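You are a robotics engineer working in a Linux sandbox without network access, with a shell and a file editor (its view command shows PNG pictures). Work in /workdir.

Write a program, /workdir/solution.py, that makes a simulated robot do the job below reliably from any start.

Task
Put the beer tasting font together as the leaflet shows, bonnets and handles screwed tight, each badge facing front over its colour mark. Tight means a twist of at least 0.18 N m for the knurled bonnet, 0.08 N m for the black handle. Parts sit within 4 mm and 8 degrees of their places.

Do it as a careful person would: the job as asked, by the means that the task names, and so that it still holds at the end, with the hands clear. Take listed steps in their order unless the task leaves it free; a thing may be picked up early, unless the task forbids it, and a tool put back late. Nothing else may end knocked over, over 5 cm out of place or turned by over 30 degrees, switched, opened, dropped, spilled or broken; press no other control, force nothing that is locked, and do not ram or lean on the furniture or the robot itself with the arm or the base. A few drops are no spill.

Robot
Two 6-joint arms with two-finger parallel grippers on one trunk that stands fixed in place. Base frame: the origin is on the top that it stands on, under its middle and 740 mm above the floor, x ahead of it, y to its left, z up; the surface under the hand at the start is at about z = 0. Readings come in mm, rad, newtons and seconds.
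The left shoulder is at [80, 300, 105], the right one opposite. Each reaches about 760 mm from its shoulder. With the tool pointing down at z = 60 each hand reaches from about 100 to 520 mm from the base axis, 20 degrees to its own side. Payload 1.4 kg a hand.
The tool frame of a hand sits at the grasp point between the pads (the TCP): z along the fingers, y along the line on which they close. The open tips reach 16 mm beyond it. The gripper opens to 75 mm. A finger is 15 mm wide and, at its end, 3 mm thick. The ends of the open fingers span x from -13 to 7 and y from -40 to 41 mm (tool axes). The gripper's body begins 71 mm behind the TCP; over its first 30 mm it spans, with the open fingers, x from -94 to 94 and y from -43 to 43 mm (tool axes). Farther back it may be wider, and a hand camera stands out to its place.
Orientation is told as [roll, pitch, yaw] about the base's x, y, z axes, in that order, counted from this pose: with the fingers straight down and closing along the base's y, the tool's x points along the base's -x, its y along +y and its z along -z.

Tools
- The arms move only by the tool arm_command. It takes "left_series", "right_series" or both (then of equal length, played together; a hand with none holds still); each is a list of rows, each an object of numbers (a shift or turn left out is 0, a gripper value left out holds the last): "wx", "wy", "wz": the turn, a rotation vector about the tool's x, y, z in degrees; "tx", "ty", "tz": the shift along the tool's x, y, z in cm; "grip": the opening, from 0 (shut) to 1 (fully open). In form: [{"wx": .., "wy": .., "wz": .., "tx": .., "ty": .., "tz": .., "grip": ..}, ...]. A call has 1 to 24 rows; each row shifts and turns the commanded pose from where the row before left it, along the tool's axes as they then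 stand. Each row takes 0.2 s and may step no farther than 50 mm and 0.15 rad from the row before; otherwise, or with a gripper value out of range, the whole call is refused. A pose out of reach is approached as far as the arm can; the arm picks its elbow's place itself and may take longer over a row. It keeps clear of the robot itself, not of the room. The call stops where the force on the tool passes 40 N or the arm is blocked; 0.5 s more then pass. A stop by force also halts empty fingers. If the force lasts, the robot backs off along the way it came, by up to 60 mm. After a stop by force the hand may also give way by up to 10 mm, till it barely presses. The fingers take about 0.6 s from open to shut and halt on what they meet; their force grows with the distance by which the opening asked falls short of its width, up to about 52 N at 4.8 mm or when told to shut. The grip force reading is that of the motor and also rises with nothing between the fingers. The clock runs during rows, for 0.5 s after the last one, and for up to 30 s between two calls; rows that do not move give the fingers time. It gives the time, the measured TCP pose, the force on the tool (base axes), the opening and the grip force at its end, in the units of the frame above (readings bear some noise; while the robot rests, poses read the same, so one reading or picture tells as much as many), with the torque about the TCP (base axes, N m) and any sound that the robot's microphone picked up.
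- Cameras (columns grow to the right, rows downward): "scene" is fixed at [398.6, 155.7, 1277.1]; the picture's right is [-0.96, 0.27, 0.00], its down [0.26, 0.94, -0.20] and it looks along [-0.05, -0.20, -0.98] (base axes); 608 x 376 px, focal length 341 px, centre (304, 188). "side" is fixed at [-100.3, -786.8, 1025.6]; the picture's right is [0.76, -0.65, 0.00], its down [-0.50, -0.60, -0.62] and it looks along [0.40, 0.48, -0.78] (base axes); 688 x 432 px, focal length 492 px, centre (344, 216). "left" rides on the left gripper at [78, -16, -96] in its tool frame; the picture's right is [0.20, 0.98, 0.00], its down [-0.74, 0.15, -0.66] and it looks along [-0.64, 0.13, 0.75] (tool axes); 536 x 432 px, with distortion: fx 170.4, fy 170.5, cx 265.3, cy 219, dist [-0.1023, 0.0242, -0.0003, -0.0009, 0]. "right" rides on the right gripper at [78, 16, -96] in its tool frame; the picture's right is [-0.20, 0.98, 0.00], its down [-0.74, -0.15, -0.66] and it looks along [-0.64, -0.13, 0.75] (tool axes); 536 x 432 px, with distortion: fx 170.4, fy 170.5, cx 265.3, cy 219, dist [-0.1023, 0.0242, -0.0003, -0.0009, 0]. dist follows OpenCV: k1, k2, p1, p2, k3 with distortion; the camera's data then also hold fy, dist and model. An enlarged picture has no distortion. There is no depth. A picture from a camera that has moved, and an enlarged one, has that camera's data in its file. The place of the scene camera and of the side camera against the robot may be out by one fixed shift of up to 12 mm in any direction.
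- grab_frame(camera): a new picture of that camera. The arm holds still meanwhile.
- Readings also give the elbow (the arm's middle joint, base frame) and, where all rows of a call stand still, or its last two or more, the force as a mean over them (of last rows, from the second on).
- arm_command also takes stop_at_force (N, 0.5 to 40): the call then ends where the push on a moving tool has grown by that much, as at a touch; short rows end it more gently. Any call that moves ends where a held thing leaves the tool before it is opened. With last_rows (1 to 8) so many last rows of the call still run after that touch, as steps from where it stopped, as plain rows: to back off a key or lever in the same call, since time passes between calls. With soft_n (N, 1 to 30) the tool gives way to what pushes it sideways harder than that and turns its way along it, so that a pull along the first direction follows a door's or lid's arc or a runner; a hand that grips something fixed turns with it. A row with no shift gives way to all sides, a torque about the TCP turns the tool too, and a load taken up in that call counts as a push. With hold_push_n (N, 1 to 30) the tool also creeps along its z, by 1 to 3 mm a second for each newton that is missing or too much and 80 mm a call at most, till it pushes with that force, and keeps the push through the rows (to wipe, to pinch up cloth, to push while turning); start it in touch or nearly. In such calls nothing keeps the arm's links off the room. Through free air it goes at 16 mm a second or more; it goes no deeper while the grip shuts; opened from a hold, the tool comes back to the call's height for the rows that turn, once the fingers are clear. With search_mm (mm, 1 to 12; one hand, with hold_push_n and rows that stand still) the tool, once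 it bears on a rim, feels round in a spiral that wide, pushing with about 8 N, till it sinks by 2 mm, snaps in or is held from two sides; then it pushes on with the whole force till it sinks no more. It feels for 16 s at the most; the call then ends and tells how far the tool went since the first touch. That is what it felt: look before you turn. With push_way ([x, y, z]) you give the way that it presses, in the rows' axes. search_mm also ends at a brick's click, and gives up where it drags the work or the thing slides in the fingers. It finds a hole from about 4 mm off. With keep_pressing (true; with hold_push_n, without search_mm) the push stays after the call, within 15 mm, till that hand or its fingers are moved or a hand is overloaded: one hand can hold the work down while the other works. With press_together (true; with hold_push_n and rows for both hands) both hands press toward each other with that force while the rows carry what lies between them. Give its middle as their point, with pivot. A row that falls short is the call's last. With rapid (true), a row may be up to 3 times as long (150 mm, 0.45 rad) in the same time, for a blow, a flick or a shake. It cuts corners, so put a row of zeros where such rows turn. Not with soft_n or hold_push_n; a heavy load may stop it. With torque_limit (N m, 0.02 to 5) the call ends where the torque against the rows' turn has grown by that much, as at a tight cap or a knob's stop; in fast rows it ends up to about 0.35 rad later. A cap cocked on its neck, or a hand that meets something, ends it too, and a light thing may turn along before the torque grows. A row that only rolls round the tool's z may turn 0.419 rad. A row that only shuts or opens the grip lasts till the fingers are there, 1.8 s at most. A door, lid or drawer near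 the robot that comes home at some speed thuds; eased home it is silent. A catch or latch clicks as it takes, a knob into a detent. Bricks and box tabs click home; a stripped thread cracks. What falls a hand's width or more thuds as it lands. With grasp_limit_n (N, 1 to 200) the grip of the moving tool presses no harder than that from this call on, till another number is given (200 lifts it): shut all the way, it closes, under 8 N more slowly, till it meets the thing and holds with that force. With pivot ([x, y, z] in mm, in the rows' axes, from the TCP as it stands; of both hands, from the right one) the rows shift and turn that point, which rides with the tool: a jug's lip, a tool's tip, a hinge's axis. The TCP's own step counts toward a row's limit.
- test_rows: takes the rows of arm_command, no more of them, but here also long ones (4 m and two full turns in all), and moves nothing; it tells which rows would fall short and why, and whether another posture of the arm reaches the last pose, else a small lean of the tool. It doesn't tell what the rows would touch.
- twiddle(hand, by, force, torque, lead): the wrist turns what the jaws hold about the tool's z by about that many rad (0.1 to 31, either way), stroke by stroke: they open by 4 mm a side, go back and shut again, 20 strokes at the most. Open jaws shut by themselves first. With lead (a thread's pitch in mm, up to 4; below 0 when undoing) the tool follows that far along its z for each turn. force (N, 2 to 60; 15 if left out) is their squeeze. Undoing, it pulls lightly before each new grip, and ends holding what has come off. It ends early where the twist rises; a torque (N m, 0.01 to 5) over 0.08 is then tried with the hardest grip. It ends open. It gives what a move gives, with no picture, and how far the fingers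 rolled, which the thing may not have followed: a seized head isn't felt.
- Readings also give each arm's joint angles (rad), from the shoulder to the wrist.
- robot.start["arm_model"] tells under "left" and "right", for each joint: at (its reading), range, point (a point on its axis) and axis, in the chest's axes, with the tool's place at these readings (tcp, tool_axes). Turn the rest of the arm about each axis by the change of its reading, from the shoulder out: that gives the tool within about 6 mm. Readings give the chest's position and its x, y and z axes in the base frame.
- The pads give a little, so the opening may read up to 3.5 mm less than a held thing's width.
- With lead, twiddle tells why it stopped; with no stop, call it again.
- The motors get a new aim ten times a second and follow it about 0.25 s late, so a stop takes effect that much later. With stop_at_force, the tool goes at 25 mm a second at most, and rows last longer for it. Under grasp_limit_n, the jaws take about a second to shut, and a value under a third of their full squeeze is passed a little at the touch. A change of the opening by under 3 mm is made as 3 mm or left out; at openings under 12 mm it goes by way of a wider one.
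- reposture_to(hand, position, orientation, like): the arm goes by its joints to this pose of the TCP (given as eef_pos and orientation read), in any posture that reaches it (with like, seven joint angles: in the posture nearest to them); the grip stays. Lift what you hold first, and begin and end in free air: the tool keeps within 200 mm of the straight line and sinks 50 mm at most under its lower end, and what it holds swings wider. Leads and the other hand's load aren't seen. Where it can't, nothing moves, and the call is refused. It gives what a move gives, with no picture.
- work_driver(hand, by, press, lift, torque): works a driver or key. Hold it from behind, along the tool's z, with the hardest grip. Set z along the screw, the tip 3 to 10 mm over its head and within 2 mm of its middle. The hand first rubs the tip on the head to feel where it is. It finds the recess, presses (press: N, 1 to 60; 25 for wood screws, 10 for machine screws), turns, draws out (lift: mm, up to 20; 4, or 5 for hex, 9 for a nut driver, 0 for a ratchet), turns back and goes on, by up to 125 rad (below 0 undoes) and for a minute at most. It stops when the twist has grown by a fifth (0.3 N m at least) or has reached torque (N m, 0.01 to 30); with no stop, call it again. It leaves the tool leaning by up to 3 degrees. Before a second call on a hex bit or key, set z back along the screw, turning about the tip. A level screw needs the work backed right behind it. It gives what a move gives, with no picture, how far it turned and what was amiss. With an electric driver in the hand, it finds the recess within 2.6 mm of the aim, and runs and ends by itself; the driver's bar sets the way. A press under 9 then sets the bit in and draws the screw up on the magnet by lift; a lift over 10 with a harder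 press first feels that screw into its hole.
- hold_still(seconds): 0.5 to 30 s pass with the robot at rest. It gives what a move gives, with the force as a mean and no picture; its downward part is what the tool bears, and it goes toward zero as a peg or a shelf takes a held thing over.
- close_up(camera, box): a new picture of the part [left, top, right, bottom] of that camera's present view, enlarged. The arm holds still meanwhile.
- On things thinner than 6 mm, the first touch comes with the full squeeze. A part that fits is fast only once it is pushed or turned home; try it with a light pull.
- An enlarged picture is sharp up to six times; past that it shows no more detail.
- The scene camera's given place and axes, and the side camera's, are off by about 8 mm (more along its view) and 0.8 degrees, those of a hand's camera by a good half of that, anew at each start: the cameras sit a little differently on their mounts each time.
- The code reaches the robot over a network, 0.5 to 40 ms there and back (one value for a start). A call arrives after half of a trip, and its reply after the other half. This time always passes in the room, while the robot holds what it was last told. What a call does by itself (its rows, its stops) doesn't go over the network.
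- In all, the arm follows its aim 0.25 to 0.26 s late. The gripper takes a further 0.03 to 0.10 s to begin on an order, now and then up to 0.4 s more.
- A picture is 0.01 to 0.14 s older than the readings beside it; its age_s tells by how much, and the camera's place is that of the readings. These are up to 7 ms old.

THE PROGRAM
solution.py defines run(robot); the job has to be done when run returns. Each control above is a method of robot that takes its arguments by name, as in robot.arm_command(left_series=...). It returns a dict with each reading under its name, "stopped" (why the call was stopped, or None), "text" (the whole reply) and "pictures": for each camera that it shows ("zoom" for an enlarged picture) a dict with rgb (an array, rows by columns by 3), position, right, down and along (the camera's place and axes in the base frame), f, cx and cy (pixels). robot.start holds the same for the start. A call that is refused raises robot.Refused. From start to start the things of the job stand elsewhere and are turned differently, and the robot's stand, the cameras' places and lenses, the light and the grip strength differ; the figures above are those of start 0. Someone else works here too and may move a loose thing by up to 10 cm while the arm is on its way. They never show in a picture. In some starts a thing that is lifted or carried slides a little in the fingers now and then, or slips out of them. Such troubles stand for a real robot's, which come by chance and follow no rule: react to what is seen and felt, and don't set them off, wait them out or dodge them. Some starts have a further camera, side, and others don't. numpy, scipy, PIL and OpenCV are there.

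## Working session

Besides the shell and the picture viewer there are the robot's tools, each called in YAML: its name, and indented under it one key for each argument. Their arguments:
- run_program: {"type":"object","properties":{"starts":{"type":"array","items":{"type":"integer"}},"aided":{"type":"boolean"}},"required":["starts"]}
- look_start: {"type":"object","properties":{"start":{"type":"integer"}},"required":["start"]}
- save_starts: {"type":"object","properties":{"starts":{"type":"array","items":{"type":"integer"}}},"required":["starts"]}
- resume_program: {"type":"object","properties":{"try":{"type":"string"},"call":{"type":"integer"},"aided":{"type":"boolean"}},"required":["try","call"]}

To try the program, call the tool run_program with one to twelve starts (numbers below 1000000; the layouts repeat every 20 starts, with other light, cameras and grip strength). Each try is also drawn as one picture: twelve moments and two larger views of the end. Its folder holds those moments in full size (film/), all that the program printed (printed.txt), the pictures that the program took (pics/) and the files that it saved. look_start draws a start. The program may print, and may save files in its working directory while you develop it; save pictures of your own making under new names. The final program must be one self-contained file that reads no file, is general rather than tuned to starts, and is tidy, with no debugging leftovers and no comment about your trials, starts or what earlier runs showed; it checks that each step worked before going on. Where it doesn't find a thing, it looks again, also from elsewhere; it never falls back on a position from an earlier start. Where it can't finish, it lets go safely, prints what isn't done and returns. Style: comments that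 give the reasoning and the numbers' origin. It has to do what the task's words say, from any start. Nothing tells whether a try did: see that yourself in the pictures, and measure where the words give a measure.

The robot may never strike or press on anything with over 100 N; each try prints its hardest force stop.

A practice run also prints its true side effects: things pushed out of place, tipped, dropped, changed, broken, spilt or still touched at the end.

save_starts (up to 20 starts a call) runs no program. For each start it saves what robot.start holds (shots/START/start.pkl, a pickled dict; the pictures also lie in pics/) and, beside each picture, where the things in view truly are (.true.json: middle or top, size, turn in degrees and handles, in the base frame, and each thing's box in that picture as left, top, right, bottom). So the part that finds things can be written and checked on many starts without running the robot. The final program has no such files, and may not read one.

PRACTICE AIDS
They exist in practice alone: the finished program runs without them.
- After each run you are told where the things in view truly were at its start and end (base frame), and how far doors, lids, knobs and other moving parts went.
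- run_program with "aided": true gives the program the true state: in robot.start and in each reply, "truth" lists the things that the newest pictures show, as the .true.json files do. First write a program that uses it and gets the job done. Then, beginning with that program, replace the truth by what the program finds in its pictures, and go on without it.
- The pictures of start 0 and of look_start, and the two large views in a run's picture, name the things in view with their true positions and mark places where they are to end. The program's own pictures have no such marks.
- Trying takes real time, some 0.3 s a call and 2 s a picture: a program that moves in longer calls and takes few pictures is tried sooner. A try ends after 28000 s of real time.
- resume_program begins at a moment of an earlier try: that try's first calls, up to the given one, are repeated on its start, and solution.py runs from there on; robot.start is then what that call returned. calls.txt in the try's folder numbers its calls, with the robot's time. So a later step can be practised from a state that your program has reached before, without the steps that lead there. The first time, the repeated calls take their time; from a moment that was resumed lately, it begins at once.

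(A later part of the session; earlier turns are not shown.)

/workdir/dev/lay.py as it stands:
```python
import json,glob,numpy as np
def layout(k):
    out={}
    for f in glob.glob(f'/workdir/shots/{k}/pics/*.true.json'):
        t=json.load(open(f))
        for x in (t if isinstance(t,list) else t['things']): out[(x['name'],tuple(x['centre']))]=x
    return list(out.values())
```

```bash
cd /workdir; cat src/h_plan.py src/i_skills.py
```

```text
# ======================================================================== choosing grasps

class Grasp:
    """The tool's pose G in a part's axes, the width held there, the opening to come with,
    the squeeze (N), and what speaks against it."""

    def __init__(self, G, width, opening, force, cost):
        self.G, self.width, self.opening, self.force, self.cost = G, width, opening, force, cost


def cornered(point, heading, tilt):
    """The tilted tool with the lowest corner of its fingertips at the point."""
    return pointing(point, heading, tilt) @ shift(*-PAD_CORNER)


# Round parts are held from the side, since the wrist cannot point straight down as high up as
# the taps. Opening, squeeze, and ways to hold: the tilts (degrees from the axis; below 0 with the
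# hand upside down), the height of the fingertips' corner, how far it reaches past the axis, the
# width there, and the cost. The later ways serve for parts that lie on the table.
ROUND = {'pin': (30, 20, [((35, 45, 55), 40, 1.5, 7.8, 0), ((60, 70), 42, -1, 7.8, .5), ((80, 90, 105), 42, 3, 7.8, .5),
                          ((-70, -90, -110), 48, 2, 7.8, 1)]),
         'washer': (38, 15, [((35, 45, 55), -1.5, .5, 20.9, 0), ((25, 35, 40), .9, .5, 20.9, .5)]),
         'bonnet': (50, 25, [((30, 37, 45, 55), 3, 2, 31.2, 0), ((60, 75, 90), 1.5, 5, 31.2, .5)]),
         'handle': (44, 25, [((45, 52, 60), 50, 7, 26.3, 0), ((60, 66, 72), 52, 5, 26.3, .3), ((80, 90, 105), 56, 8, 26.5, .5),
                             ((70, 90, 105, 120), 32, 7, 23.2, .7), ((-70, -90, -110, -125), 52, 7, 24.3, 1)])}


def list_grasps(kind):
    if kind in ROUND:
        opening, force, ways = ROUND[kind]
        return [Grasp(shift(z=height) @ turn(X, math.pi * (tilt < 0)) @ cornered((past, 0, 0), 0, abs(tilt) * DEG),
                      width, opening, force, cost) for tilts, height, past, width, cost in ways for tilt in tilts]
    if kind == 'badge':
        # By the rim and slanted, so that the camera passes between the handles; or by the faces.
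        disc = shift(z=47)
        rims = [Grasp(disc @ turn(X, way * roll * DEG) @ pointing((0, 0, 0), 0, tilt * DEG) @ shift(z=-9), 58, 70, 30, 0)
                for way in (1, -1) for roll in (10, 25, 35, 42, 48) for tilt in (0, 12, 18, 24, 38, 45, 52)]
        return rims + [Grasp(disc @ pointing((0, 0, 0), way * 90 * DEG, tilt * DEG) @ shift(z=-6), 8, 32, 30, .1)
                       for way in (1, -1) for tilt in (10, 25, 40, 50)]
    if kind == 'tray':
        return [Grasp(cornered((x, way * 26.7, 8), 0, tilt * DEG), 2, 26, 50, x / 100)
                for way in (1, -1) for x in (0, 18) for tilt in (5, 12, 20, 35)]
    return [Grasp(cornered((x, 0, 6.5), 0, tilt * DEG), 55.6, 68, 60, abs(x) / 300)
            for x, tilt in ((20, 0), (17, 5), (-47, 20), (49, 20), (-30, 35), (-38, 28), (0, 10))]


def symmetries(kind):
    """The turns about its own z that leave a part as it was."""
    count = 24 if kind in ROUND else 1 if kind == 'badge' else 2
    return [turn(Z, 2 * math.pi * k / count) for k in range(count)]


def way_off(part, T, tool):
    """The shift, as steep as the jaws allow, that takes open fingers off a part at T."""
    outline, way = part_outline(part), unit(Z - tool[2, 1] * tool[:3, 1])
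    depth = ((apply(T, outline[:, :3]) - apply(tool, PAD_CORNER)) @ way + outline[:, 3]).max()
    return shift(*way * max(depth + 10, 25))


class Stop:
    """A pose T in which a part is picked up or put down. It comes and goes along the direction
    way, and is free of what holds it from the distance entry on."""

    def __init__(self, part, T, entry=0., way=Z):
        self.part, self.T, self.entry, self.way, self.known = part, T, entry, way, {}

    def best(self, arm, grasp):
        """The ease of the grasp here, and the part's pose among its likes that gives it."""
        if (arm, grasp) not in self.known:
            options = [(-1., self.T)]
            for T in (self.T @ S for S in symmetries(self.part.kind)):
                tool = T @ grasp.G
                if tool[2, 2] < .4 and joint_room(solve_joints(arm.hand, tool)) > -.1:
                    poses = [tool, way_off(self.part, T, tool) @ tool, shift(*self.way * (self.entry + 6)) @ tool]
                    ease = arm.ease(poses, grasp.opening, self.part)
                    if ease > 0:
                        # A clear view counts much, a straight wrist a little.
                        ease *= .1 + .9 * arm.in_view(self.part, T, poses[1]) ** 2
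                        ease *= 1 - .05 * np.abs(arm.posture.joints(tool)[4:]).sum()
                    options.append((ease, T))
            self.known[arm, grasp] = max(options, key=lambda option: option[0])
        return self.known[arm, grasp]


class Carry:
    """One way to take a part from one stop to another."""

    def __init__(self, arm, grasp, start, end):
        self.arm, self.grasp, self.start, self.end = arm, grasp, start, end
        self.ease, self.start_T = start.best(arm, grasp)
        if self.ease > 0:
            other, self.end_T = end.best(arm, grasp)
            self.ease = min(self.ease, other)
        self.merit = self.ease / (1 + 4 * grasp.cost)

    def tool(self, height):
        """The tool's pose that has the held part so high over its place."""
        return shift(*self.end.way * height) @ self.end_T @ inv(self.arm.grip)

    def height(self):
        return (self.end.part.T[:3, 3] - self.end_T[:3, 3]) @ self.end.way


def best_carry(bench, grasps, start, end):
    carry = max((Carry(arm, grasp, start, end) for arm in bench.arms.values() for grasp in grasps),
                key=lambda carry: carry.merit)
    return carry if carry.ease > 0 else None


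# ======================================================================== picking and placing

def look_at_part(arm, part, least=.35):
    unsure = math.sqrt(np.trace(arm.expect(part)[1][:3, :3]))
    pictures = arm.pictures((part.centre(), max(part.radius, 25) + 2 * unsure + 8))
    if part.kind in PATCHES or part.centre()[2] > 12:
        sight_marks(arm, part.centre(), pictures)
    return arm.sight(part, pictures, least)


def raised(arm, T, width, ignore, most):
    """T, raised by as much of most as the arm can do in comfort."""
    for lift in np.linspace(most, 0, 4):
        if lift == 0 or arm.ease([shift(z=lift) @ T], width, ignore) > .1:
            return shift(z=lift) @ T


def reach_for(arm, part, grasp, least=.35):
    """Brings the open fingers round a part, looking anew from afar, from near and from there:
    someone may move it at the last moment."""
    def tool():
        return part.T @ grasp.G

    def look():
        if not look_at_part(arm, part, least) and arm.in_view(part, part.T, arm.tool()) > .5:
            raise Lost(f'the {part.name} is not where it was')

    arm.bench.clear_for(arm)
    off = way_off(part, part.T, tool())
    arm.travel(raised(arm, off @ tool(), grasp.opening, part, 60), grasp.opening)
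    look()
    if arm.ease([tool(), off @ tool()], grasp.opening, part) < -.25:
        raise Failed(f'the {part.name} cannot be taken this way')
    arm.nudge(off @ tool(), step=25)
    look()
    arm.settle(off @ tool(), 2.5)
    arm.nudge(tool(), step=10)
    look_at_part(arm, part, least)
    arm.settle(tool(), .8, tries=4)


def let_go(arm, part, opening):
    arm.open(opening)
    arm.nudge(way_off(part, part.T, arm.tool()) @ arm.tool(), learn=0, step=10)


def grip_doubt(part, grip, slide, swing):
    """The pads fix a part but for sliding and swinging between them; a disc held by its rim,
    or a handle by its round head, can also roll."""
    rolls = swing if part.kind in ('badge', 'handle') else 0
    carried = adjoint(inv(grip) @ shift(z=8))
    return carried @ spread(slide, .3, slide, max(rolls, .008), swing, max(rolls, .015)) @ carried.T


def respin(part, T):
    """Describes a part by T, another of the poses in which it looks the same."""
    carried = adjoint(inv(T) @ part.T)
    part.T, part.doubt = T, carried @ part.doubt @ carried.T


def pick(carry):
    arm, grasp, part = carry.arm, carry.grasp, carry.start.part
    respin(part, carry.start_T)
    reach_for(arm, part, grasp)
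    arm.close(grasp.force)
    if not arm.feels(grasp.width):
        let_go(arm, part, grasp.opening)
        raise Lost(f'the fingers missed the {part.name}')
    # Shutting has centred the part between the pads and squared it with them.
    arm.grip = twist(untwist(inv(arm.tool()) @ part.T @ grasp.G) * [1, 0, 1, 0, 1, 0]) @ inv(grasp.G)
    arm.held, arm.held_width, part.board = part, grasp.width, None
    arm.follow([shift(z=carry.start.entry + 10) @ arm.command], step=8)
    arm.glide(raised(arm, arm.tool(), grasp.width, part, 60), step=25)
    look_in_hand(arm, arm.pictures((part.centre(), part.radius + 15), wide=part.kind not in PATCHES))


def look_in_hand(arm, pictures):
    """Finds how the part sits in the fingers, in which it may have slid at any time."""
    for slide, swing, least in ((1.5, .04, .45), (4, .15, .35)):
        arm.held.doubt = grip_doubt(arm.held, arm.grip, slide, swing)
        if arm.sight(arm.held, pictures, least):
            return True
    return False


def look_across(arm, part):
    """The idle hand looks from the front at its own side's end of a long part."""
    end = apply(arm.bench.font.T, (TRAY_X - 20, 90 * SIDE[arm.hand], part.centre()[2]))
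    T = viewpoint(arm, end, 220, 25 * DEG, .5 * SIDE[arm.hand])
    if T is not None:
        if apart(T, arm.tool())[0] > 30:
            arm.travel(T, FULL_WIDTH)
        pictures = arm.pictures((end, 110))
        if arm.sight(arm.bench.font, pictures):
            arm.sight(part, pictures)


def place(carry, insist=True):
    """Brings the held part to its stop, lowers it till it sits, and lets go. If it does not
    go in, it is lifted again; or, without insist, let go where it stands."""
    arm, stop, part, bench = carry.arm, carry.end, carry.end.part, carry.arm.bench
    long, spot = part.kind not in PATCHES, carry.end_T[:3, 3] + stop.way * stop.entry
    arm.travel(carry.tool(46 + stop.entry) if long else raised(arm, carry.tool(stop.entry + 6), arm.held_width, part, 24))
    for gap in (7, 4):
        pictures = arm.pictures((spot, 150 if long else 65))
        sight_marks(arm, spot, pictures)
        look_in_hand(arm, pictures)
        if long:
            # The fingers hide the far end of a long part, so its own camera cannot tell where
            # along its length it is held.
            part.doubt[0, 0] += 16
            bench.watch(part)
            look_across(bench.other(arm), part)
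        arm.nudge(carry.tool(stop.entry + gap))
        arm.settle(carry.tool(stop.entry + gap), .7, arm.grip[:3, 3], tries=5)
        LOG('over', part.T[:3, 3] - carry.end_T[:3, 3])
    if not lower(carry) and insist:
        arm.nudge(carry.tool(stop.entry + 6), learn=0)
        raise Failed(f'the {part.name} does not go in')
    let_go(arm, part, carry.grasp.opening)


# Where a hole is felt for: mm along the camera's line of sight, which is the less sure, and across.
FEELING = ((2, 0), (-2, 0), (0, 1.5), (0, -1.5), (3.5, 0), (-3.5, 0), (-2.5, 2.5), (2.5, 2.5),
           (2.5, -2.5), (-2.5, -2.5), (-5, 0), (5, 0))


def lower(carry):
    """Lowers the held part in steps of 6 mm, so that it presses with 6 N at most on a rim that
    it meets, and rubs it about there till it sinks on. Returns whether it got down."""
    arm, part, way = carry.arm, carry.end.part, carry.end.way
    sideways = unit(np.cross(way, part.centre() - apply(arm.tool(), arm.mount[:3, 3])))
    asides, aside = (np.array(FEELING) @ [np.cross(sideways, way), sideways]).tolist(), np.zeros(3)
    if part.kind == 'tray':
        # It lands on one corner. An end that has come down on a rail slides off it.
        asides = [along * carry.end_T[:3, 0] for along in (7, -7, 0)]
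    while carry.height() > 1.5:
        before = carry.height()
        arm.nudge(shift(*aside) @ carry.tool(max(before - 6, -3)), learn=.5, step=4, pressing=way)
        LOG('down', np.round(aside, 1), part.T[:3, 3] - carry.end_T[:3, 3], arm.value('force'))
        if before - carry.height() < 1:
            if not asides or carry.height() < 3 and part.kind != 'tray':
                break
            aside = asides.pop(0)
            LOG('rub', round(carry.height(), 1))
    return carry.height() < (6.5 if part.kind == 'tray' else 3)


def poke(bench, part, path, leading=False, asides=(0,)):
    """Leads the shut fingertips along a path in the font's axes, coming and going from above.
    The path is that of their foremost edge if leading, else that of their lowest. Each point
    comes with a shift by which the aim lies beyond it: the soft arm presses with 1 N per mm.
    The whole path may be moved along the font by one of the asides."""
    points = [np.add(path[0][0], (-15, 0, 40)), np.add(path[0][0], (0, 0, 12)),
              *(point for point, _ in path), np.add(path[-1][0], (-15, 0, 30))]

    def tips(heading, tilt, aside):
        ahead = leading * (13 * math.cos(tilt) * math.cos(heading) + 3.4 * abs(math.sin(heading)))
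        return [bench.font.T @ cornered(point + np.array([-ahead, aside, 0]), heading, tilt) for point in points]

    ways = itertools.product(np.arange(-60, 61, 15) * DEG, np.arange(38, 57, 3) * DEG, asides)
    # Pressing from above is best done toward the end that is higher.
    slope = (inv(bench.font.T) @ part.T)[:3, 2] @ -Y
    options = [(arm.ease(tips(*way), 0, part) - .1 * abs(way[0]) + slope * way[2] / 4, arm, way)
               for way in ways for arm in bench.arms.values()]
    ease, arm, way = max(options, key=lambda option: option[0])
    LOG('poke', arm.hand, ease, way)
    if ease < -.25:
        raise Failed(f'no finger reaches the {part.name}')
    far, near, *touches, last = tips(*way)
    bench.clear_for(arm)
    arm.travel(far, 0)
    arm.sight(bench.font, arm.pictures((part.centre(), 150)))
    arm.nudge(near)
    arm.settle(near, 1.2, tries=2)
    for T, (_, beyond) in zip(touches, path):
        arm.nudge(shift(*bench.font.T[:3, :3] @ beyond) @ T, learn=.5 * (not any(beyond[:2])), step=4, pressing=unit(beyond))
        LOG('touch', arm.miss(T), arm.value('force'))
    arm.nudge(last, learn=0, step=12)
    return arm


def push_home(bench, part, z):
    """Pushes the tray, or the grid on it, by the middle of its front till it is at the fence."""
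    front, home = min(apply(inv(bench.font.T), part.centre())[0], TRAY_X - 4) - 28, FENCE_X - 55.5
    return poke(bench, part, [((x, 0, z), (beyond, 0, 0)) for x, beyond in ((front - 8, 0), (home, 8), (home - 14, 0))], True)


def drag_forward(bench, grid):
    """Drags a grid that rides on the tray's rim forward, and to and fro about its middle."""
    x, y, z = apply(inv(bench.font.T) @ grid.T, (0, 0, grid.height))
    way = [(x, y), (x - 9, 0), (x - 9, 5), (x - 9, -5), (x - 9, 0)]
    poke(bench, grid, [((x - 14, y, z), (0, 0, -9)) for x, y in way] + [((x - 23, 0, z + 10), (0, 0, 0))], asides=(0, -47, 47))


def push_end(bench, grid, side):
    """Pushes the grid by its left (1) or right (-1) end till the fingers meet the tray's end."""
    tray, = bench.all('tray')
    out, flush = (side * apply(inv(bench.font.T), part.centre())[1] + 139 for part in (grid, tray))
    way = (max(out, flush) + 7, 0), (flush, 3), (flush + 8, 0)
    poke(bench, grid, [((TRAY_X - 17, side * y, PLATE_TOP + 17), (0, -side * beyond, 0)) for y, beyond in way])


# ======================================================================== screwing

# How far the part sinks in its three turns (mm), and the twist at which turning stops (N m).
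# The twists are well over the 0.18 and 0.08 asked for, as the wrist reads them only to 0.1.
THREADS = {'bonnet': (4., .32), 'handle': (3., .22)}
STROKE_STEP = 8 * DEG


def best_stroke(bench, part):
    """The arm, the grasp and the headings, falling, for the longest free stroke round a part."""
    options, headings = [], np.arange(16, -17, -1) * STROKE_STEP
    for arm, grasp in itertools.product(bench.arms.values(), list_grasps(part.kind)):
        if grasp.cost < .4:
            tools = [flat(*part.T[:2, 3], heading, part.T[2, 3]) @ grasp.G for heading in headings]
            eases = [arm.ease([T, shift(z=-4) @ T], grasp.opening, part) for T in tools]
            for first in range(len(tools)):
                if eases[first] > 0 and arm.ease([way_off(part, part.T, tools[first]) @ tools[first]], grasp.opening, part) > 0:
                    options += [((last - first) * math.sqrt(min(eases[first:last + 1])) / (1 + grasp.cost), arm, grasp, headings[first:last + 1])
                                for last in range(first + 3, min(first + 13, len(tools))) if min(eases[first:last + 1]) > 0]
    if not options:
        raise Failed(f'no arm can turn the {part.name}')
    return max(options, key=lambda option: option[0])[1:]


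def screw(bench, part, seat):
    """Screws a part that rests on its thread down to seat, stroke by stroke, till two strokes
    running are stopped by the twist."""
    drop, torque = THREADS[part.kind]
    arm, grasp, headings = best_stroke(bench, part)
    LOG('stroke', arm.hand, headings[[0, -1]] / DEG, lean_of(grasp.G @ FINGERS_DOWN) / DEG)
    turned, stops = 0., 0

    def rest(heading):
        return flat(*seat[:2, 3], heading, seat[2, 3] + drop * max(1 - turned / (6 * math.pi), 0))

    bench.put(part, rest(headings[0]), spread(.3, .3, 1.5, .005, .005, .001))
    reach_for(arm, part, grasp, least=0)
    while stops < 2 and turned < 10 * math.pi:
        arm.close(38)
        if not arm.feels(grasp.width):
            let_go(arm, part, grasp.opening)
            raise Lost(f'the {part.name} is not on its tap')
        before = arm.tool()
        # A push of some newtons, from aiming 2 mm low, starts the thread.
        free = arm.nudge(*[shift(z=-2) @ rest(h) @ grasp.G for h in headings[1:]], learn=0, step=49, torque_limit=torque)
        stroke = yaw_of(before @ inv(arm.tool()))
        turned, stops = turned + stroke, 0 if free else stops + 1
        LOG('turn', round(stroke / DEG), round(turned / DEG), free, arm.value('wrist_torque'), arm.value('force'), arm.miss(rest(headings[0] - stroke) @ grasp.G))
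        arm.open(grasp.opening)
        part.T = rest(headings[0])
        if stops < 2:
            back = [h for h in headings[::-1] if h > headings[0] - stroke + STROKE_STEP / 2] or headings[:1]
            arm.nudge(*[rest(h) @ grasp.G for h in back], learn=.3, step=49)
            arm.settle(part.T @ grasp.G, 2, tries=2)
    let_go(arm, part, grasp.opening)
    LOG('screwed', stops, round(turned / DEG))
    if stops < 2:
        raise Failed(f'the {part.name} does not get tight')
```

```bash
cd /workdir; cat src/j_job.py dev/harness.py dev/off.py dev/e15.py dev/e16.py; cat lg vf v par
```

```text
# ======================================================================== the job

# For each kind: the height of its foot when the job is done, when it is let go, and when it
# first meets something on the way down (mm over the table), measured on the assembled font.
HEIGHTS = {'pin': (172, 172, 198), 'washer': (198, 202, 238), 'bonnet': (191, 195, 238),
           'handle': (224.5, 227.5, 238), 'badge': (199, 199, 215)}


def relays(bench, part):
    """Stops at which a part may be put down to be gripped anew."""
    stops = [Stop(part, T, 16) for T in stored_places(bench, part.kind)]
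    front, spots = apply(bench.font.T, (-240, -30, 0)), []
    others = [thing for thing in bench.obstacles() if thing is not part]
    for spot in sorted(np.c_[lattice((120, 30), (420, 30)) + (290, -50), np.full(9 * 29, 15)], key=lambda p: math.dist(p, front)):
        if (len(spots) < 4 and all(math.dist(spot, other) > 110 for other in spots)
                and all(thing.distance(spot[None])[0] > part.radius + 15 for thing in others)):
            spots.append(spot)
    return stops + [Stop(part, T, 4) for spot in spots for T in resting_poses(bench, part, spot, 8)
                    if not (part.kind == 'pin' and T[2, 2] > .9)]


def next_carry(bench, goal):
    """The carry to the goal, or else the first of two or three that lead there."""
    part, grasps = goal.part, list_grasps(goal.part.kind)
    start = Stop(part, part.T, 16)
    direct = best_carry(bench, grasps, start, goal)
    if direct:
        return direct
    stops = relays(bench, part)
    firsts = [carry for carry in (best_carry(bench, grasps, start, stop) for stop in stops) if carry]
    lasts = {stop: best_carry(bench, grasps, stop, goal) for stop in stops}
    twos = [carry for carry in firsts if lasts[carry.end]]
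    if twos:
        return max(twos, key=lambda carry: min(carry.merit, lasts[carry.end].merit))
    for carry in sorted(firsts, key=lambda carry: -carry.merit):
        if any(lasts[stop] and best_carry(bench, grasps, carry.end, stop) for stop in stops):
            return carry
    raise Failed(f'no arm can bring the {part.name} to its place')


def confirm(bench, arm, part, T, doubt):
    """Looks whether a part is near T, from where the arm is and then from two other sides."""
    for turned_by in (None, -.5, .5):
        bench.put(part, T, doubt)
        if turned_by is not None:
            arm = go_and_see(bench, part.centre(), 220 if part.radius > 100 else 150, 45 * DEG, turned_by, arm)
        if arm and look_at_part(arm, part):
            if part.kind not in PATCHES:
                part.doubt = part.doubt + spread(1, 1, 1, .01, .003, .003)
                bench.watch(part)
                truth('tray', 'grid')
            LOG('confirm', part.name, untwist(inv(T) @ part.T) * ([1] * 3 + [1 / DEG] * 3))
            return
    raise Lost(f'the {part.name} is not where it was put')


def sits(part, T, within=3.):
    """Whether the part is so near T; 4 mm are allowed."""
    middle = np.linalg.norm(part.centre() - apply(T, part.middle))
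    return middle < within and min(apart(part.T, T @ S)[1] for S in symmetries(part.kind)) < 10 * DEG


def deliver(carry):
    """Picks the part up and places it. If it will not go in, it is put back where it was."""
    pick(carry)
    for _ in range(3):
        try:
            return place(carry)
        except Failed as failure:
            LOG('TROUBLE', failure)
            if not carry.arm.held:
                raise
    place(Carry(carry.arm, carry.grasp, carry.start, carry.start), insist=False)
    raise Lost(f'the {carry.start.part.name} does not go in')


def bring(bench, goal, done):
    """Carries a part to the goal, come what may, till done(arm) says that it sits there."""
    part, trouble = goal.part, 'it does not sit right'
    for _ in range(12):
        if part not in bench.things:
            hunt(bench, part)
            LOG('found', part.name, part.centre(), part.T[:3, 2])
        carry = next_carry(bench, goal)
        LOG('carry', part.name, carry.arm.hand, 'final' if carry.end is goal else carry.end.T[:3, 3], round(carry.ease, 2), untwist(carry.grasp.G).round(1))
        try:
            deliver(carry)
            if carry.end is not goal:
                confirm(bench, carry.arm, part, carry.end_T, resting_doubt(part, carry.end_T, 4))
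            elif done(carry.arm):
                return
        except Failed as failure:
            trouble = failure
            LOG('TROUBLE', failure)
            if carry.arm.held:
                raise
            if isinstance(failure, Lost):
                bench.forget(part)
    raise Failed(f'the {part.name} is not in its place: {trouble}')


def fit_tray(bench):
    """The hand would hit the spouts over the tray's place. So the tray is set down with only
    its back 19 mm between the rails, and pushed in from there."""
    tray, = bench.all('tray')
    outside, home = (bench.font.T @ flat(x, 0, math.pi / 2, PLATE_TOP) for x in (-141.5, TRAY_X))

    def look(arm, T):
        confirm(bench, go_and_see(bench, tray.centre(), 220, 40 * DEG, 0., arm), tray, T, spread(2.5, 2.5, 2, .01, .015, .015))

    def done(arm):
        look(arm, outside)
        for _ in range(3):
            if tray.centre()[2] > PLATE_TOP + 13.5:
                break
            look(push_home(bench, tray, PLATE_TOP + 9), home)
            if sits(tray, home):
                return True
        return False

    bring(bench, Stop(tray, outside, 10), done)
    bench.put(tray, home @ shift(np.clip(apply(inv(home), tray.centre())[0], -2, 2)))


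def riding_side(arm, grid, home):
    """Where, seen from low in front, the grid rides 6 mm up with its feet on the tray's rim: at
    the back (0), at the left (1) or the right end (-1), or None if it lies in the tray. Its bright
    front edge over the black tray and its back edge tell most."""
    bench, pictures = arm.bench, arm.pictures((grid.centre(), 155))
    arm.sight(bench.font, pictures)
    solids = grid.solids + [Line((-134, 27.8, 6.2), (134, 27.8, 6.2), -Z, BRIGHT, 4.),
                            Line((-134, -27.8, 13.8), (134, -27.8, 13.8), Z, ANY, 3.)]
    ways = {None: np.eye(4), 0: shift(0, -4, 3) @ turn(X, -.115), **{s: shift(z=3) @ turn(Y, -s * .023) for s in (-1, 1)}}
    fits = {side: search([(p, solids) for p in pictures], home @ S, spread(1.5, 1.5, .4, .004, .001, .008), bench.blockers(grid))
            for side, S in ways.items()}
    side = max(fits, key=lambda side: fits[side].score)
    bench.note(arm.hand, grid, pictures, fits[side])
    LOG('riding', side, np.array([f.score for f in fits.values()]), untwist(inv(home) @ fits[side].T))
    truth('tray', 'grid')
    bench.put(grid, fits[side].T)
    return side


def fit_grid(bench):
    """To pass under the spouts, the grid is held leaning by 45 degrees. Its front edge is set on
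    the tray's rim; let go, it tips down, and its chamfered feet centre it. They do so from 2 mm
    too far back to 6 mm too far forward, and a push mends the latter, so the aim is forward."""
    tray, grid = bench.all('tray') + bench.all('grid')
    hinge = shift(TRAY_X - 27.8, apply(inv(bench.font.T), tray.centre())[1], PLATE_TOP + 22.2)
    leaning, home = (bench.font.T @ shift(x) @ hinge @ turn(Y, -lean) @ flat(27.8, 0, math.pi / 2, -6.2)
                     for x, lean in ((-4, 45 * DEG), (0, 0)))

    def done(arm):
        for _ in range(7):
            arm = go_and_see(bench, apply(home, grid.middle), 220, 40 * DEG, 0., arm)
            confirm(bench, arm, grid, home, spread(5, 3, 2, .05, .01, .02))
            if not sits(grid, home, 25):
                break
            along = apply(inv(home), grid.centre())[0]
            side = np.sign(along) if abs(along) > 3 else riding_side(push_home(bench, grid, PLATE_TOP + 22), grid, home)
            if side is None:
                return True
            if side:
                push_end(bench, grid, side)
            else:
                drag_forward(bench, grid)
        return False

    bring(bench, Stop(grid, leaning, 10, leaning[:3, 2]), done)


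def fit_three(bench, kind):
    """Puts a part of this kind on each tap, or each badge in its socket; the easiest first."""
    final, let_go_at, met_at = HEIGHTS[kind]
    while any(part not in bench.fitted for part in bench.all(kind)):
        taken = [y for part, y in bench.fitted.items() if part.kind == kind]
        goals = {Stop(part, bench.font.T @ shift(TAP_X * (kind != 'badge'), y, let_go_at), met_at - let_go_at): y
                 for part in bench.all(kind) if part not in bench.fitted
                 for y, colour in zip((TAP_PITCH, 0, -TAP_PITCH), bench.marks) if y not in taken and part.colour in (None, colour)}
        goal = first_goal(bench, goals)
        part, seat = goal.part, shift(z=final - let_go_at) @ goal.T
        rests = goal.T if kind in THREADS else seat

        def done(arm):
            confirm(bench, arm, part, rests, spread(.8, .8, 2.5, .02, .02, .02))
            if not sits(part, rests):
                return False
            bench.put(part, rests)
            if kind in THREADS:
                screw(bench, part, seat)
            return True

        bring(bench, goal, done)
        bench.fitted[part] = goals[goal]
        checkpoint(bench)


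def first_goal(bench, goals):
    """Of the goals (with their y) on the leftmost place that can be served without regripping,
    the one whose part is the easiest to bring."""
    def merit(goal):
        part = goal.part
        carry = part in bench.things and best_carry(bench, list_grasps(part.kind), Stop(part, part.T, 16), goal)
        return carry.merit if carry else 0.

    for y in sorted(set(goals.values()), reverse=True):
        merits = {goal: merit(goal) for goal in goals if goals[goal] == y}
        if max(merits.values()) > 0:
            return max(merits, key=merits.get)
    return max(goals, key=goals.get)


def set_down(arm):
    """Lowers what the hand holds onto the table in front of the arm, and lets go."""
    part = arm.held
    if part:
        for stop in relays(arm.bench, part):
            for T in (stop.T @ S @ inv(arm.grip) for S in symmetries(part.kind)):
                if arm.held and arm.ease([T, shift(z=30) @ T], arm.held_width, part) > 0:
                    arm.travel(shift(z=30) @ T)
                    arm.glide(T, step=5)
                    let_go(arm, part, min(arm.held_width + 20, FULL_WIDTH))


def get_ready(bench):
    survey(bench)
    bench.marks = read_marks(bench)
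    check_boards(bench)
    LOG(bench.marks, 'font', bench.font.T[:2, 3])


STEPS = [('finding the parts', get_ready), ('the tray', fit_tray), ('the grid', fit_grid)]
STEPS += [(f'the {kind}s', functools.partial(fit_three, kind=kind)) for kind in HEIGHTS]


def run(robot):
    rest(Bench(robot))


def rest(bench):
    robot = bench.robot
    steps = STEPS[getattr(bench, 'stage', 0):]
    try:
        while steps:
            steps[0][1](bench)
            steps.pop(0)
            bench.stage = len(STEPS) - len(steps); checkpoint(bench)
        print('The font is put together.')
    except Failed as failure:
        LOG(traceback.format_exc()); checkpoint(bench)
        print(f'Stopped, as {failure}. Not done:', ', '.join(name for name, _ in steps))
    try:
        for arm in bench.arms.values():
            set_down(arm)
        bench.clear_for()
    except Failed as failure:
        print(f'The hands are not parked, as {failure}.')


# ---------------------------------------------------------------- practice harness (not in the final program)
import pickle, time, traceback, os
np.set_printoptions(precision=2, suppress=True, linewidth=200)
class Spy:
    def __init__(s, robot, n=0):
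        s._r, s.n, s.log, s.start, s.Refused, s.truth = robot, n, [], robot.start, robot.Refused, robot.start.get('truth')
    def __getattr__(s, k):
        f = getattr(s._r, k)
        def call(**kw):
            s.n += 1
            r = f(**kw)
            if r.get('truth'): s.truth = r['truth']
            s.log.append((s.n, k, kw, {a: b for a, b in r.items() if a != 'pictures'}))
            if k == 'arm_command' and r['stopped']: LOG('stopped', r['stopped'])
            return r
        return call
class Pk(pickle.Pickler):
    def persistent_id(s, o):
        if isinstance(o, Spy): return 'robot'
        if isinstance(o, type) and globals().get(o.__name__) is o and o.__module__ == Bench.__module__: return o.__name__
class Upk(pickle.Unpickler):
    def persistent_load(s, k): return SPY if k == 'robot' else globals()[k]
def checkpoint(b):
    r = b.readings; b.readings = {k: v for k, v in r.items() if k != 'pictures'}
    for a in b.arms.values(): a.lens.cache = {}
    for ps in b.earlier.values():
        for p in ps: p.cache = {}
    with open(f'ck{SPY.n}.pkl', 'wb') as f: Pk(f).dump(b)
    LOG('checkpoint', SPY.n)
def restore(path):
    SPY.n = int(path.split('ck')[-1].split('.')[0])
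    BENCHES.append(Upk(open('/workdir/runs/' + path, 'rb')).load()); b = BENCHES[-1]
    for n, C in b.cameras.items():
        if isinstance(C, np.ndarray): b.cameras[n] = b.earlier[n][0]
    for p in b.parts: p.solids = part_model(p.kind, p.colour).solids
    return b
def LOG(*a):
    with open('log.txt', 'a') as f: print(f'[{SPY.n}]', *a, file=f)
def draw(p, items, blockers=(), px=5):
    im = np.ascontiguousarray(p.rgb).copy()
    for solids, T in items:
        E = seen_edges(p, solids, T, blockers, px)
        for (u, v), e in zip(p.pixels(apply(inv(p.C) @ T, E[:, :3])), E):
            cv2.circle(im, (int(u * 16), int(v * 16)), 12, (0, 255, 0) if np.any(e[9:12]) else (255, 0, 255), -1, cv2.LINE_AA, 4)
    return im
NOTES = [0]
def note(self, camera, thing, pictures, fit):
    NOTES[0] += 1
    LOG('fit', NOTES[0], camera, thing.name, f'{min(fit.score,fit.all_round):.2f} {fit.hits:.0f} x', fit.x[:3], fit.x[3:] / DEG, 'sd', np.sqrt(np.diag(fit.cov))[:3])
    os.makedirs('fits', exist_ok=True)
    bl = self.blockers(thing)
    ims = [draw(p, [(thing.solids, fit.T)], bl) for p in pictures]
    h = max(i.shape[0] for i in ims)
    im = np.hstack([np.pad(i[::-1, ::-1] if camera in SIDE else i, ((0, h - len(i)), (0, 0), (0, 0))) for i in ims])
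    cv2.imwrite(f'fits/{NOTES[0]:03d}_{SPY.n}_{camera}_{thing.name.replace(" ", "")}.jpg', im[..., ::-1], [1, 92])
    if KEEP:
        ps = []
        for p in pictures:
            q = Picture.__new__(Picture); q.__dict__ = {**p.__dict__, 'cache': {}, 'C': p.C.copy()}; ps.append(q)
        with open(f'fits/{NOTES[0]:03d}.pkl', 'wb') as f: Pk(f).dump(dict(pictures=ps, thing=thing, T=fit.T, x=fit.x, blockers=bl))
KEEP = True
Bench.note = note
def truth(*names):
    SPY.grab_frame(camera='scene')
    for t in SPY.truth or ():
        if any(n in t['name'] for n in names): LOG('  truth', t['name'], t['centre'], 'yaw', t.get('yaw'), 'tilt', t.get('tilt'), t.get('foot_top_z'))
BENCHES = []
_init = Bench.__init__
def init(self, robot): BENCHES.append(self); _init(self, robot)
Bench.__init__ = init
real_run = globals().get('run')
def run(robot):
    global SPY
    SPY = Spy(robot)
    try: (globals().get('experiment') or real_run)(SPY)
    except Exception: LOG(traceback.format_exc()); print(traceback.format_exc().splitlines()[-1])
    finally: BENCHES and checkpoint(BENCHES[-1]); pickle.dump(SPY.log, open('calls.pkl', 'wb'))
Box.axes = (0, 1, 2)
import glob,pickle,sys,time,os
exec(''.join(open(f).read() for f in sorted(glob.glob('/workdir/src/*.py'))))
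exec(open('/workdir/dev/lay.py').read())
np.set_printoptions(precision=2, suppress=True, linewidth=200)
FONTS=[(442,-125),(427,-139),(408,-250),(421,-143),(438,-167),(468,-143),(378,-94),(365,-88),(436,-45),(409,-162),(396,-79),(387,-67),(448,-147),(439,-55),(460,-140),(452,-12),(440,-55),(429,-142),(335,-81),(430,-118)]
class Rb: pass
def fake(k):
    r=Rb();r.start=pickle.load(open(f'/workdir/shots/{k}/start.pkl','rb'));b=Bench(r);b.readings=dict(r.start)
    for h in SIDE: setp(b,h,park_pose(h))
    b.font=font_model();b.put(b.font,flat(*FONTS[k]))
    L=layout(k);g=lambda n:[x for x in L if n in x['name'] and 'board' not in x['name']]
    P=lambda x,d=0:flat(*x['centre'][:2],(x['yaw']+d)*DEG)
    pin=min(g('pin'),key=lambda x:x['centre'][0])
    for m,T in ((parts_board_model(),P(pin,90)@shift(75,45)),(handle_board_model(),P(g('yellow')[0],90)@shift(0,28))):
        b.put(m,T)
        for kind,y,z in STORED[m.name]:
            for x in (-75,0,75):
                p=part_model(kind);p.board=m;b.put(p,T@shift(x,y,z))
    for n in ('tray','grid'): b.put(part_model(n),P(g(n)[0]))
    for x in L:
        if 'leaflet' in x['name'] or 'card' in x['name']: b.cards=getattr(b,'cards',[])+[x]
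    return b
def parts(b,kind): return [t for t in b.things if t.kind==kind]
def setp(b,h,T):
    b.readings[h+'_eef_pos']=T[:3,3];b.readings[h+'_orientation']=Rotation.from_matrix((T@FINGERS_DOWN)[:3,:3]).as_euler('xyz');b.arms[h].command=T
class Upk(pickle.Unpickler):
    def persistent_load(s,k): return None if k=='robot' else globals()[k]
def ld(p): return Upk(open(p,'rb')).load()
Box.axes = (0, 1, 2)
class Spy: pass
def experiment(robot):
    b = restore('032_start3/ck139.pkl'); del STEPS[3:]
    rest(b)
def experiment(robot):
    del STEPS[3:]
    run_ = Bench(robot); rest(run_)
#!/usr/bin/env python3
# lg RUN [from [to]] [-a]: compact log
import sys,glob,re
a=[x for x in sys.argv[1:] if x[0]!='-'];d=glob.glob(f'/workdir/runs/{a[0]}*')[0];lo=int(a[1]) if len(a)>1 else 0;hi=int(a[2]) if len(a)>2 else 1e9
out='';n=0
for l in open(d+'/log.txt'):
    m=re.match(r'\[(\d+)\] (.*)',l)
    if m: n=int(m[1]);l=m[2]
    if not lo<=n<=hi or re.match(r' *(File "|[~^]+ *$|try: |rest\(|raise |Traceback|$)',l): continue
    l=re.sub(r'\[ +','[',re.sub(r' +',' ',l.rstrip()))
    f=re.match(r'fit (\d+) (\w+) (.*) (\d\.\d\d) (\d+) x \[(.*?)\] \[(.*?)\]',l)
    if f and '-a' not in sys.argv:
        x=max(abs(float(v)) for v in f[6].split());out+='' if '-q' in sys.argv and float(f[4])>.5 and x<3.5 else f' #{f[1]}{f[3].split()[-1][:3]}{f[4][1:]}/{f[5]}'+(f'^{x:.0f}' if x>1.5 else '')
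    elif l.startswith(('over','down','turn','checkpoint','touch','rub','poke','stroke','confirm')) and '-a' not in sys.argv and '-m' not in sys.argv:
        if l[:2]=='tu' and 'False' in l: out+=' t'+l.split()[1]+('' if 'True' in l else '!')
        if l[:2]=='ch': out+=f' ck{n}'
        if l[0]=='r': out+=' r'+l.split()[1]
        if l[:2]=='co': out+=' c'+str(max(abs(round(float(v),1)) for v in l.split('[')[1].split()[:3]))
    else: out+=f'\n[{n}] '+l[:230]
print(out)
#!/usr/bin/env python3
# vf RUN scale n n n ... : fits side by side
import sys,glob
from PIL import Image,ImageDraw
run,sc=sys.argv[1],float(sys.argv[2]);d=glob.glob(f'/workdir/runs/{run}*')[0];ims=[]
for n in sys.argv[3:]:
    z=n.endswith('z');f=glob.glob(f'{d}/fits/{int(n.rstrip("z")):03d}_*.jpg')[0];i=Image.open(f)
    if z and i.width>700: i=i.crop((i.width-536,0,i.width,i.height))
    i=i.resize((int(i.width*sc),int(i.height*sc)),Image.LANCZOS);ImageDraw.Draw(i).text((2,2),f.split('/')[-1],fill=(255,255,0));ims.append(i)
x=y=h=0;pos=[];wd=0
for i in ims:
    if x+i.width>1620 and x: x=0;y+=h;h=0
    pos.append((x,y));x+=i.width;h=max(h,i.height);wd=max(wd,x)
W=Image.new('RGB',(wd,y+h))
for i,p in zip(ims,pos): W.paste(i,p)
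W.save('/tmp/a.png')
#!/usr/bin/env python3
import sys,glob
sys.path.insert(0,'/workdir/dev')
from PIL import Image,ImageDraw
import os
cols=int(sys.argv[1]);sc=float(sys.argv[2]);fs=sys.argv[3:]
ims=[]
for f in fs:
    i=Image.open(f).convert('RGB')
    if i.width>1000 and 'film' not in f: i=i.crop((i.width-536,0,i.width,i.height))
    if f.endswith('.png') and i.size==(536,432): i=i.rotate(180)
    i=i.resize((int(i.width*sc),int(i.height*sc)),Image.LANCZOS);ImageDraw.Draw(i).text((2,2),os.path.basename(f),fill=(255,255,0));ims.append(i)
w=max(i.width for i in ims);h=max(i.height for i in ims)
W=Image.new('RGB',(w*min(cols,len(ims)),h*((len(ims)+cols-1)//cols)))
for k,i in enumerate(ims): W.paste(i,(k%cols*w,k//cols*h))
W.save('/tmp/a.png')
#!/bin/bash
export OMP_NUM_THREADS=1 OPENBLAS_NUM_THREADS=1
python $1 0 1 2 3 4 5 6 7 8 9 > /tmp/o1 2>&1 & python $1 10 11 12 13 14 15 16 17 18 19 > /tmp/o2 2>&1; wait; cat /tmp/o1 /tmp/o2
```

```bash
cd /workdir; ls runs | tail -30; ./v 2 1.2 start0/pics/000_scene.png start0/pics/000_side.png; ls shots; cat dev/lay.py; nproc
```

```text
025_start0
025_start1
025_start2
026_start0
026_start1
026_start2
027_start0
027_start2
028_start2
029_start2
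030_start2
031_start2
032_start1
032_start2
032_start3
032_start4
034_start3
035_start3
036_start10
036_start12
036_start13
036_start14
036_start15
036_start17
036_start18
036_start5
036_start6
036_start7
036_start8
036_start9
0
1
10
11
12
13
14
15
16
17
18
19
2
21
24
25
26
27
28
3
32
33
34
35
37
38
4
5
6
7
8
9
import json,glob,numpy as np
def layout(k):
    out={}
    for f in glob.glob(f'/workdir/shots/{k}/pics/*.true.json'):
        t=json.load(open(f))
        for x in (t if isinstance(t,list) else t['things']): out[(x['name'],tuple(x['centre']))]=x
    return list(out.values())
2
```

View /tmp/a.png

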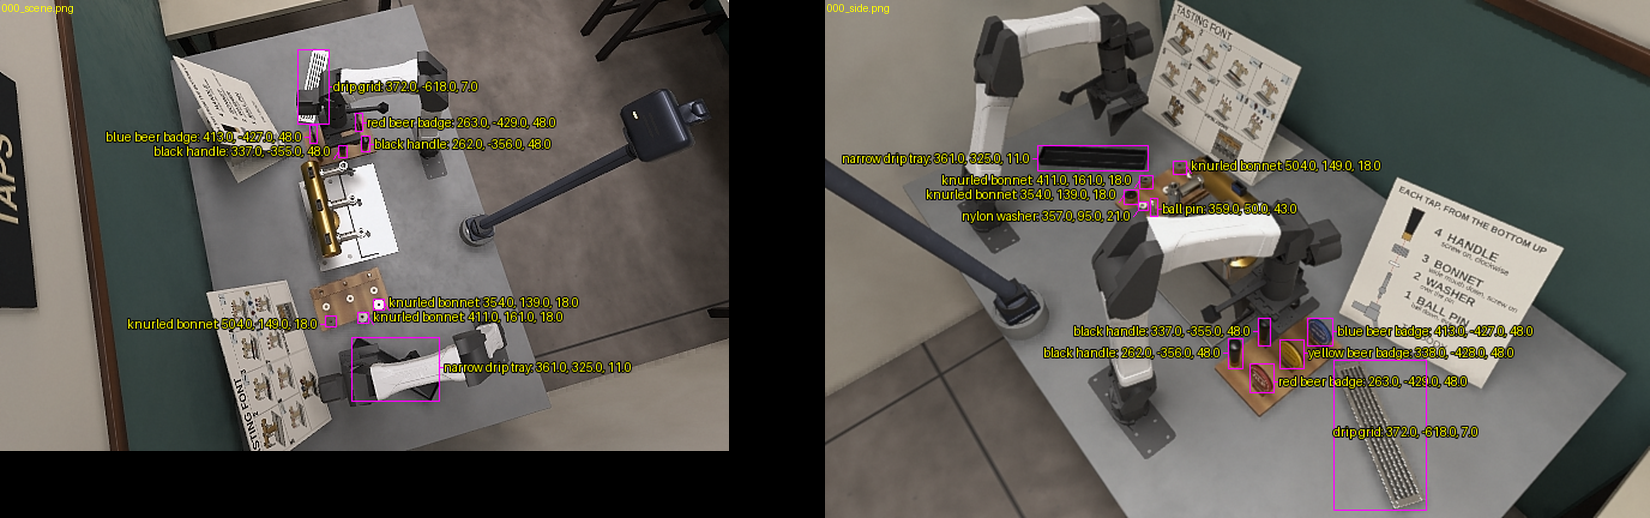

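```bash
cd /workdir; for s in 5 6 7 8 9 10 12 13 14 15 17 18; do echo "== $s"; ./lg 036_start$s 0 62 | cut -c1-700 | head -4; done
```

```text
== 5
 #1fon.79/365^3 #2fon.78/397^14 #3lea.57/89^138 #4lea.53/84^94 #5boa.87/412 #6boa.71/212 #7tra.79/148 #8gri.87/265^6 #9fon.54/317^42 #10fon.64/386^4 #11fon.70/429^20 #12fon.72/442^4 #13boa.58/200^2 #14pin.40/27 #15pin.19/25 #16pin.18/24 #17was.21/11 #18was.14/12 #19was.21/17 #20bon.09/6 #21bon.11/13 #22bon.23/31
== 6
 #1fon.75/329^19 #2fon.78/392^23 #3lea.55/97^96 #4lea.42/62^114 #5boa.88/307 #6boa.74/191^8 #7tra.30/24^3
[10]  steps[0][1](bench)
[10]  survey(bench)
[10] <run_path>.Failed: the tray is not to be seen ck10 ck10
== 7
 #1fon.70/319^3 #2fon.40/216^10 #3lea.44/76^130 #4lea.28/40^88 #5boa.58/313 #6boa.71/193 #7tra.55/124 #8gri.66/195^4 #9fon.68/405^38 #10fon.71/431 #11fon.74/437^33 #12fon.72/445^3 #13boa.50/168^8 #14pin.12/7 #15pin.14/13 #16pin.00/0 #17was.00/0 #18was.00/0 #19was.04/3 #20bon.01/1 #21bon.03/4 #22bon.06/9 #23boa.81/139^3
== 8
 #1fon.74/360^19 #2fon.78/168^8 #3lea.45/77^30 #4lea.51/50^13 #5boa.84/381^4 #6boa.62/202^12 #7tra.50/92 #8gri.65/151^2 #9fon.68/434^19 #10fon.68/419^3 #11fon.71/426^11 #12fon.74/451 #13boa.79/245^4 #14pin.88/55 #15pin.73/74 #16pin.83/101 #17was.82/41 #18was.90/80 #19was.96/74 #20bon.82/32 #21bon.81/99 #22bon.24/33
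== 9
 #1fon.64/290^3 #2fon.33/173^11 #3lea.79/78^46 #4lea.91/65^54 #5boa.89/218 #6boa.84/131 #7tra.79/76^4 #8gri.92/126^8 #9fon.42/245^30 #10fon.28/156^2 #11fon.76/429^24 #12fon.74/463^2 #13boa.48/171^5 #14pin.24/18 #15pin.27/30 #16pin.33/44 #17was.11/6 #18was.16/15 #19was.26/22 #20bon.13/5 #21bon.09/11 #22bon.08/12
== 10
 #1fon.38/202^15 #2fon.64/327^8 #3lea.41/79^43 #4lea.47/51^107 #5boa.70/233^2 #6boa.44/94^11
[10]  steps[0][1](bench)
[10]  survey(bench)
[10] <run_path>.Failed: the handle board is not to be seen ck10 ck10
== 12
 #1fon.66/305^8 #2fon.81/428^8 #3lea.54/91^135 #4lea.48/91^100 #5boa.90/440 #6boa.71/207^6 #7tra.89/189 #8gri.87/264^3 #9fon.65/361^20 #10fon.71/411^3 #11fon.64/424^5 #12fon.68/406^2 #13boa.73/268^4 #14pin.83/58 #15pin.81/85 #16pin.80/97 #17was.83/45 #18was.90/81 #19was.95/75 #20bon.84/45 #21bon.81/104 #22bon.79/108
== 13
 #1fon.88/415^5 #2fon.73/251^13 #3lea.60/108^41 #4lea.64/72^71 #5boa.81/265^2 #6boa.80/279^5
== 14
 #1fon.66/286^25 #2fon.82/412^9 #3lea.58/91^136 #4lea.47/89^61 #5boa.86/400 #6boa.80/223^2 #7tra.71/121 #8gri.88/261^5 #9fon.70/397^11 #10fon.70/394^2 #11fon.73/459^13 #12fon.72/441 #13boa.80/244^4 #14pin.75/46 #15pin.79/80 #16pin.81/97 #17was.84/41 #18was.90/80 #19was.93/73 #20bon.88/24 #21bon.79/95 #22bon.81/108
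== 15
 #1fon.78/362^5 #2fon.84/166^4 #3lea.57/70^29 #4lea.51/81^16 #5boa.92/472^2 #6boa.90/297^8 #7tra.81/189^4 #8gri.92/272^4 #9fon.69/420^6 #10fon.73/454 #11fon.73/427^18 #12fon.74/454 #13boa.54/213 #14pin.34/18 #15pin.21/24 #16pin.30/32 #17was.12/7 #18was.14/13 #19was.18/15 #20bon.05/4 #21bon.17/24 #22bon.19/26 #23boa.77/121^4
== 17
 #1fon.79/373^14 #2fon.81/404^18 #3lea.62/99^47 #4lea.63/82^21 #5boa.83/300^3 #6boa.77/161^7 #7tra.84/136^5 #8gri.91/174^8 #9fon.73/428^20 #10fon.75/424^3 #11fon.72/441^30 #12fon.72/444^2 #13boa.83/278^2 #14pin.87/61 #15pin.88/88 #16pin.86/104 #17was.85/45 #18was.91/80 #19was.95/73 #20bon.05/2 #21bon.83/99 #22bon.84/112
== 18
 #1fon.82/352^7 #2fon.60/97^10 #3lea.53/82^81 #4lea.38/41^133 #5boa.76/365^3 #6boa.76/249 #7tra.73/169 #8gri.92/266^3 #9fon.68/404^35 #10fon.65/386^2 #11fon.68/353^35 #12fon.67/408^4 #13boa.90/236^5 #14pin.75/31 #15pin.76/74 #16pin.86/101 #17was.76/33 #18was.91/80 #19was.93/74 #20bon.71/34 #21bon.07/9 #22bon.84/116
```

```bash
cd /workdir; ls runs/036_start13 runs/036_start13/pics | head -50; cat runs/036_start13/printed.txt | tail -3; cat runs/036_start13/calls.txt | cut -c1-150 | head -14; cat runs/036_start13/pics/00[3-4]*.json | head -c 900
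```

```text
runs/036_start13:
calls.txt
film
film.png
fits
log.txt
pics
printed.txt
solution.py

runs/036_start13/pics:
000_left.json
000_left.png
000_right.json
000_right.png
000_scene.json
000_scene.png
000_side.json
000_side.png
004_scene.json
004_scene.png
005_zoom.json
005_zoom.png
006_zoom.json
006_zoom.png
007_zoom.json
007_zoom.png
008_side.json
008_side.png
009_zoom.json
009_zoom.png
010_zoom.json
010_zoom.png
011_zoom.json
011_zoom.png
1 4.4 s arm_command
2 8.8 s arm_command
3 8.8 s grab_frame
4 8.8 s close_up
5 8.9 s close_up
6 8.9 s close_up
7 9.0 s grab_frame
8 9.1 s close_up
9 9.1 s close_up
10 9.2 s close_up
{"position": [-236.1, 124.8, 1547.5], "right": [-0.2031, -0.9792, 0.0], "down": [-0.9177, 0.1904, -0.3488], "along": [0.3415, -0.0708, -0.9372], "f": 516.5, "cx": 304.0, "cy": 188.0, "age_s": 0.041}
```

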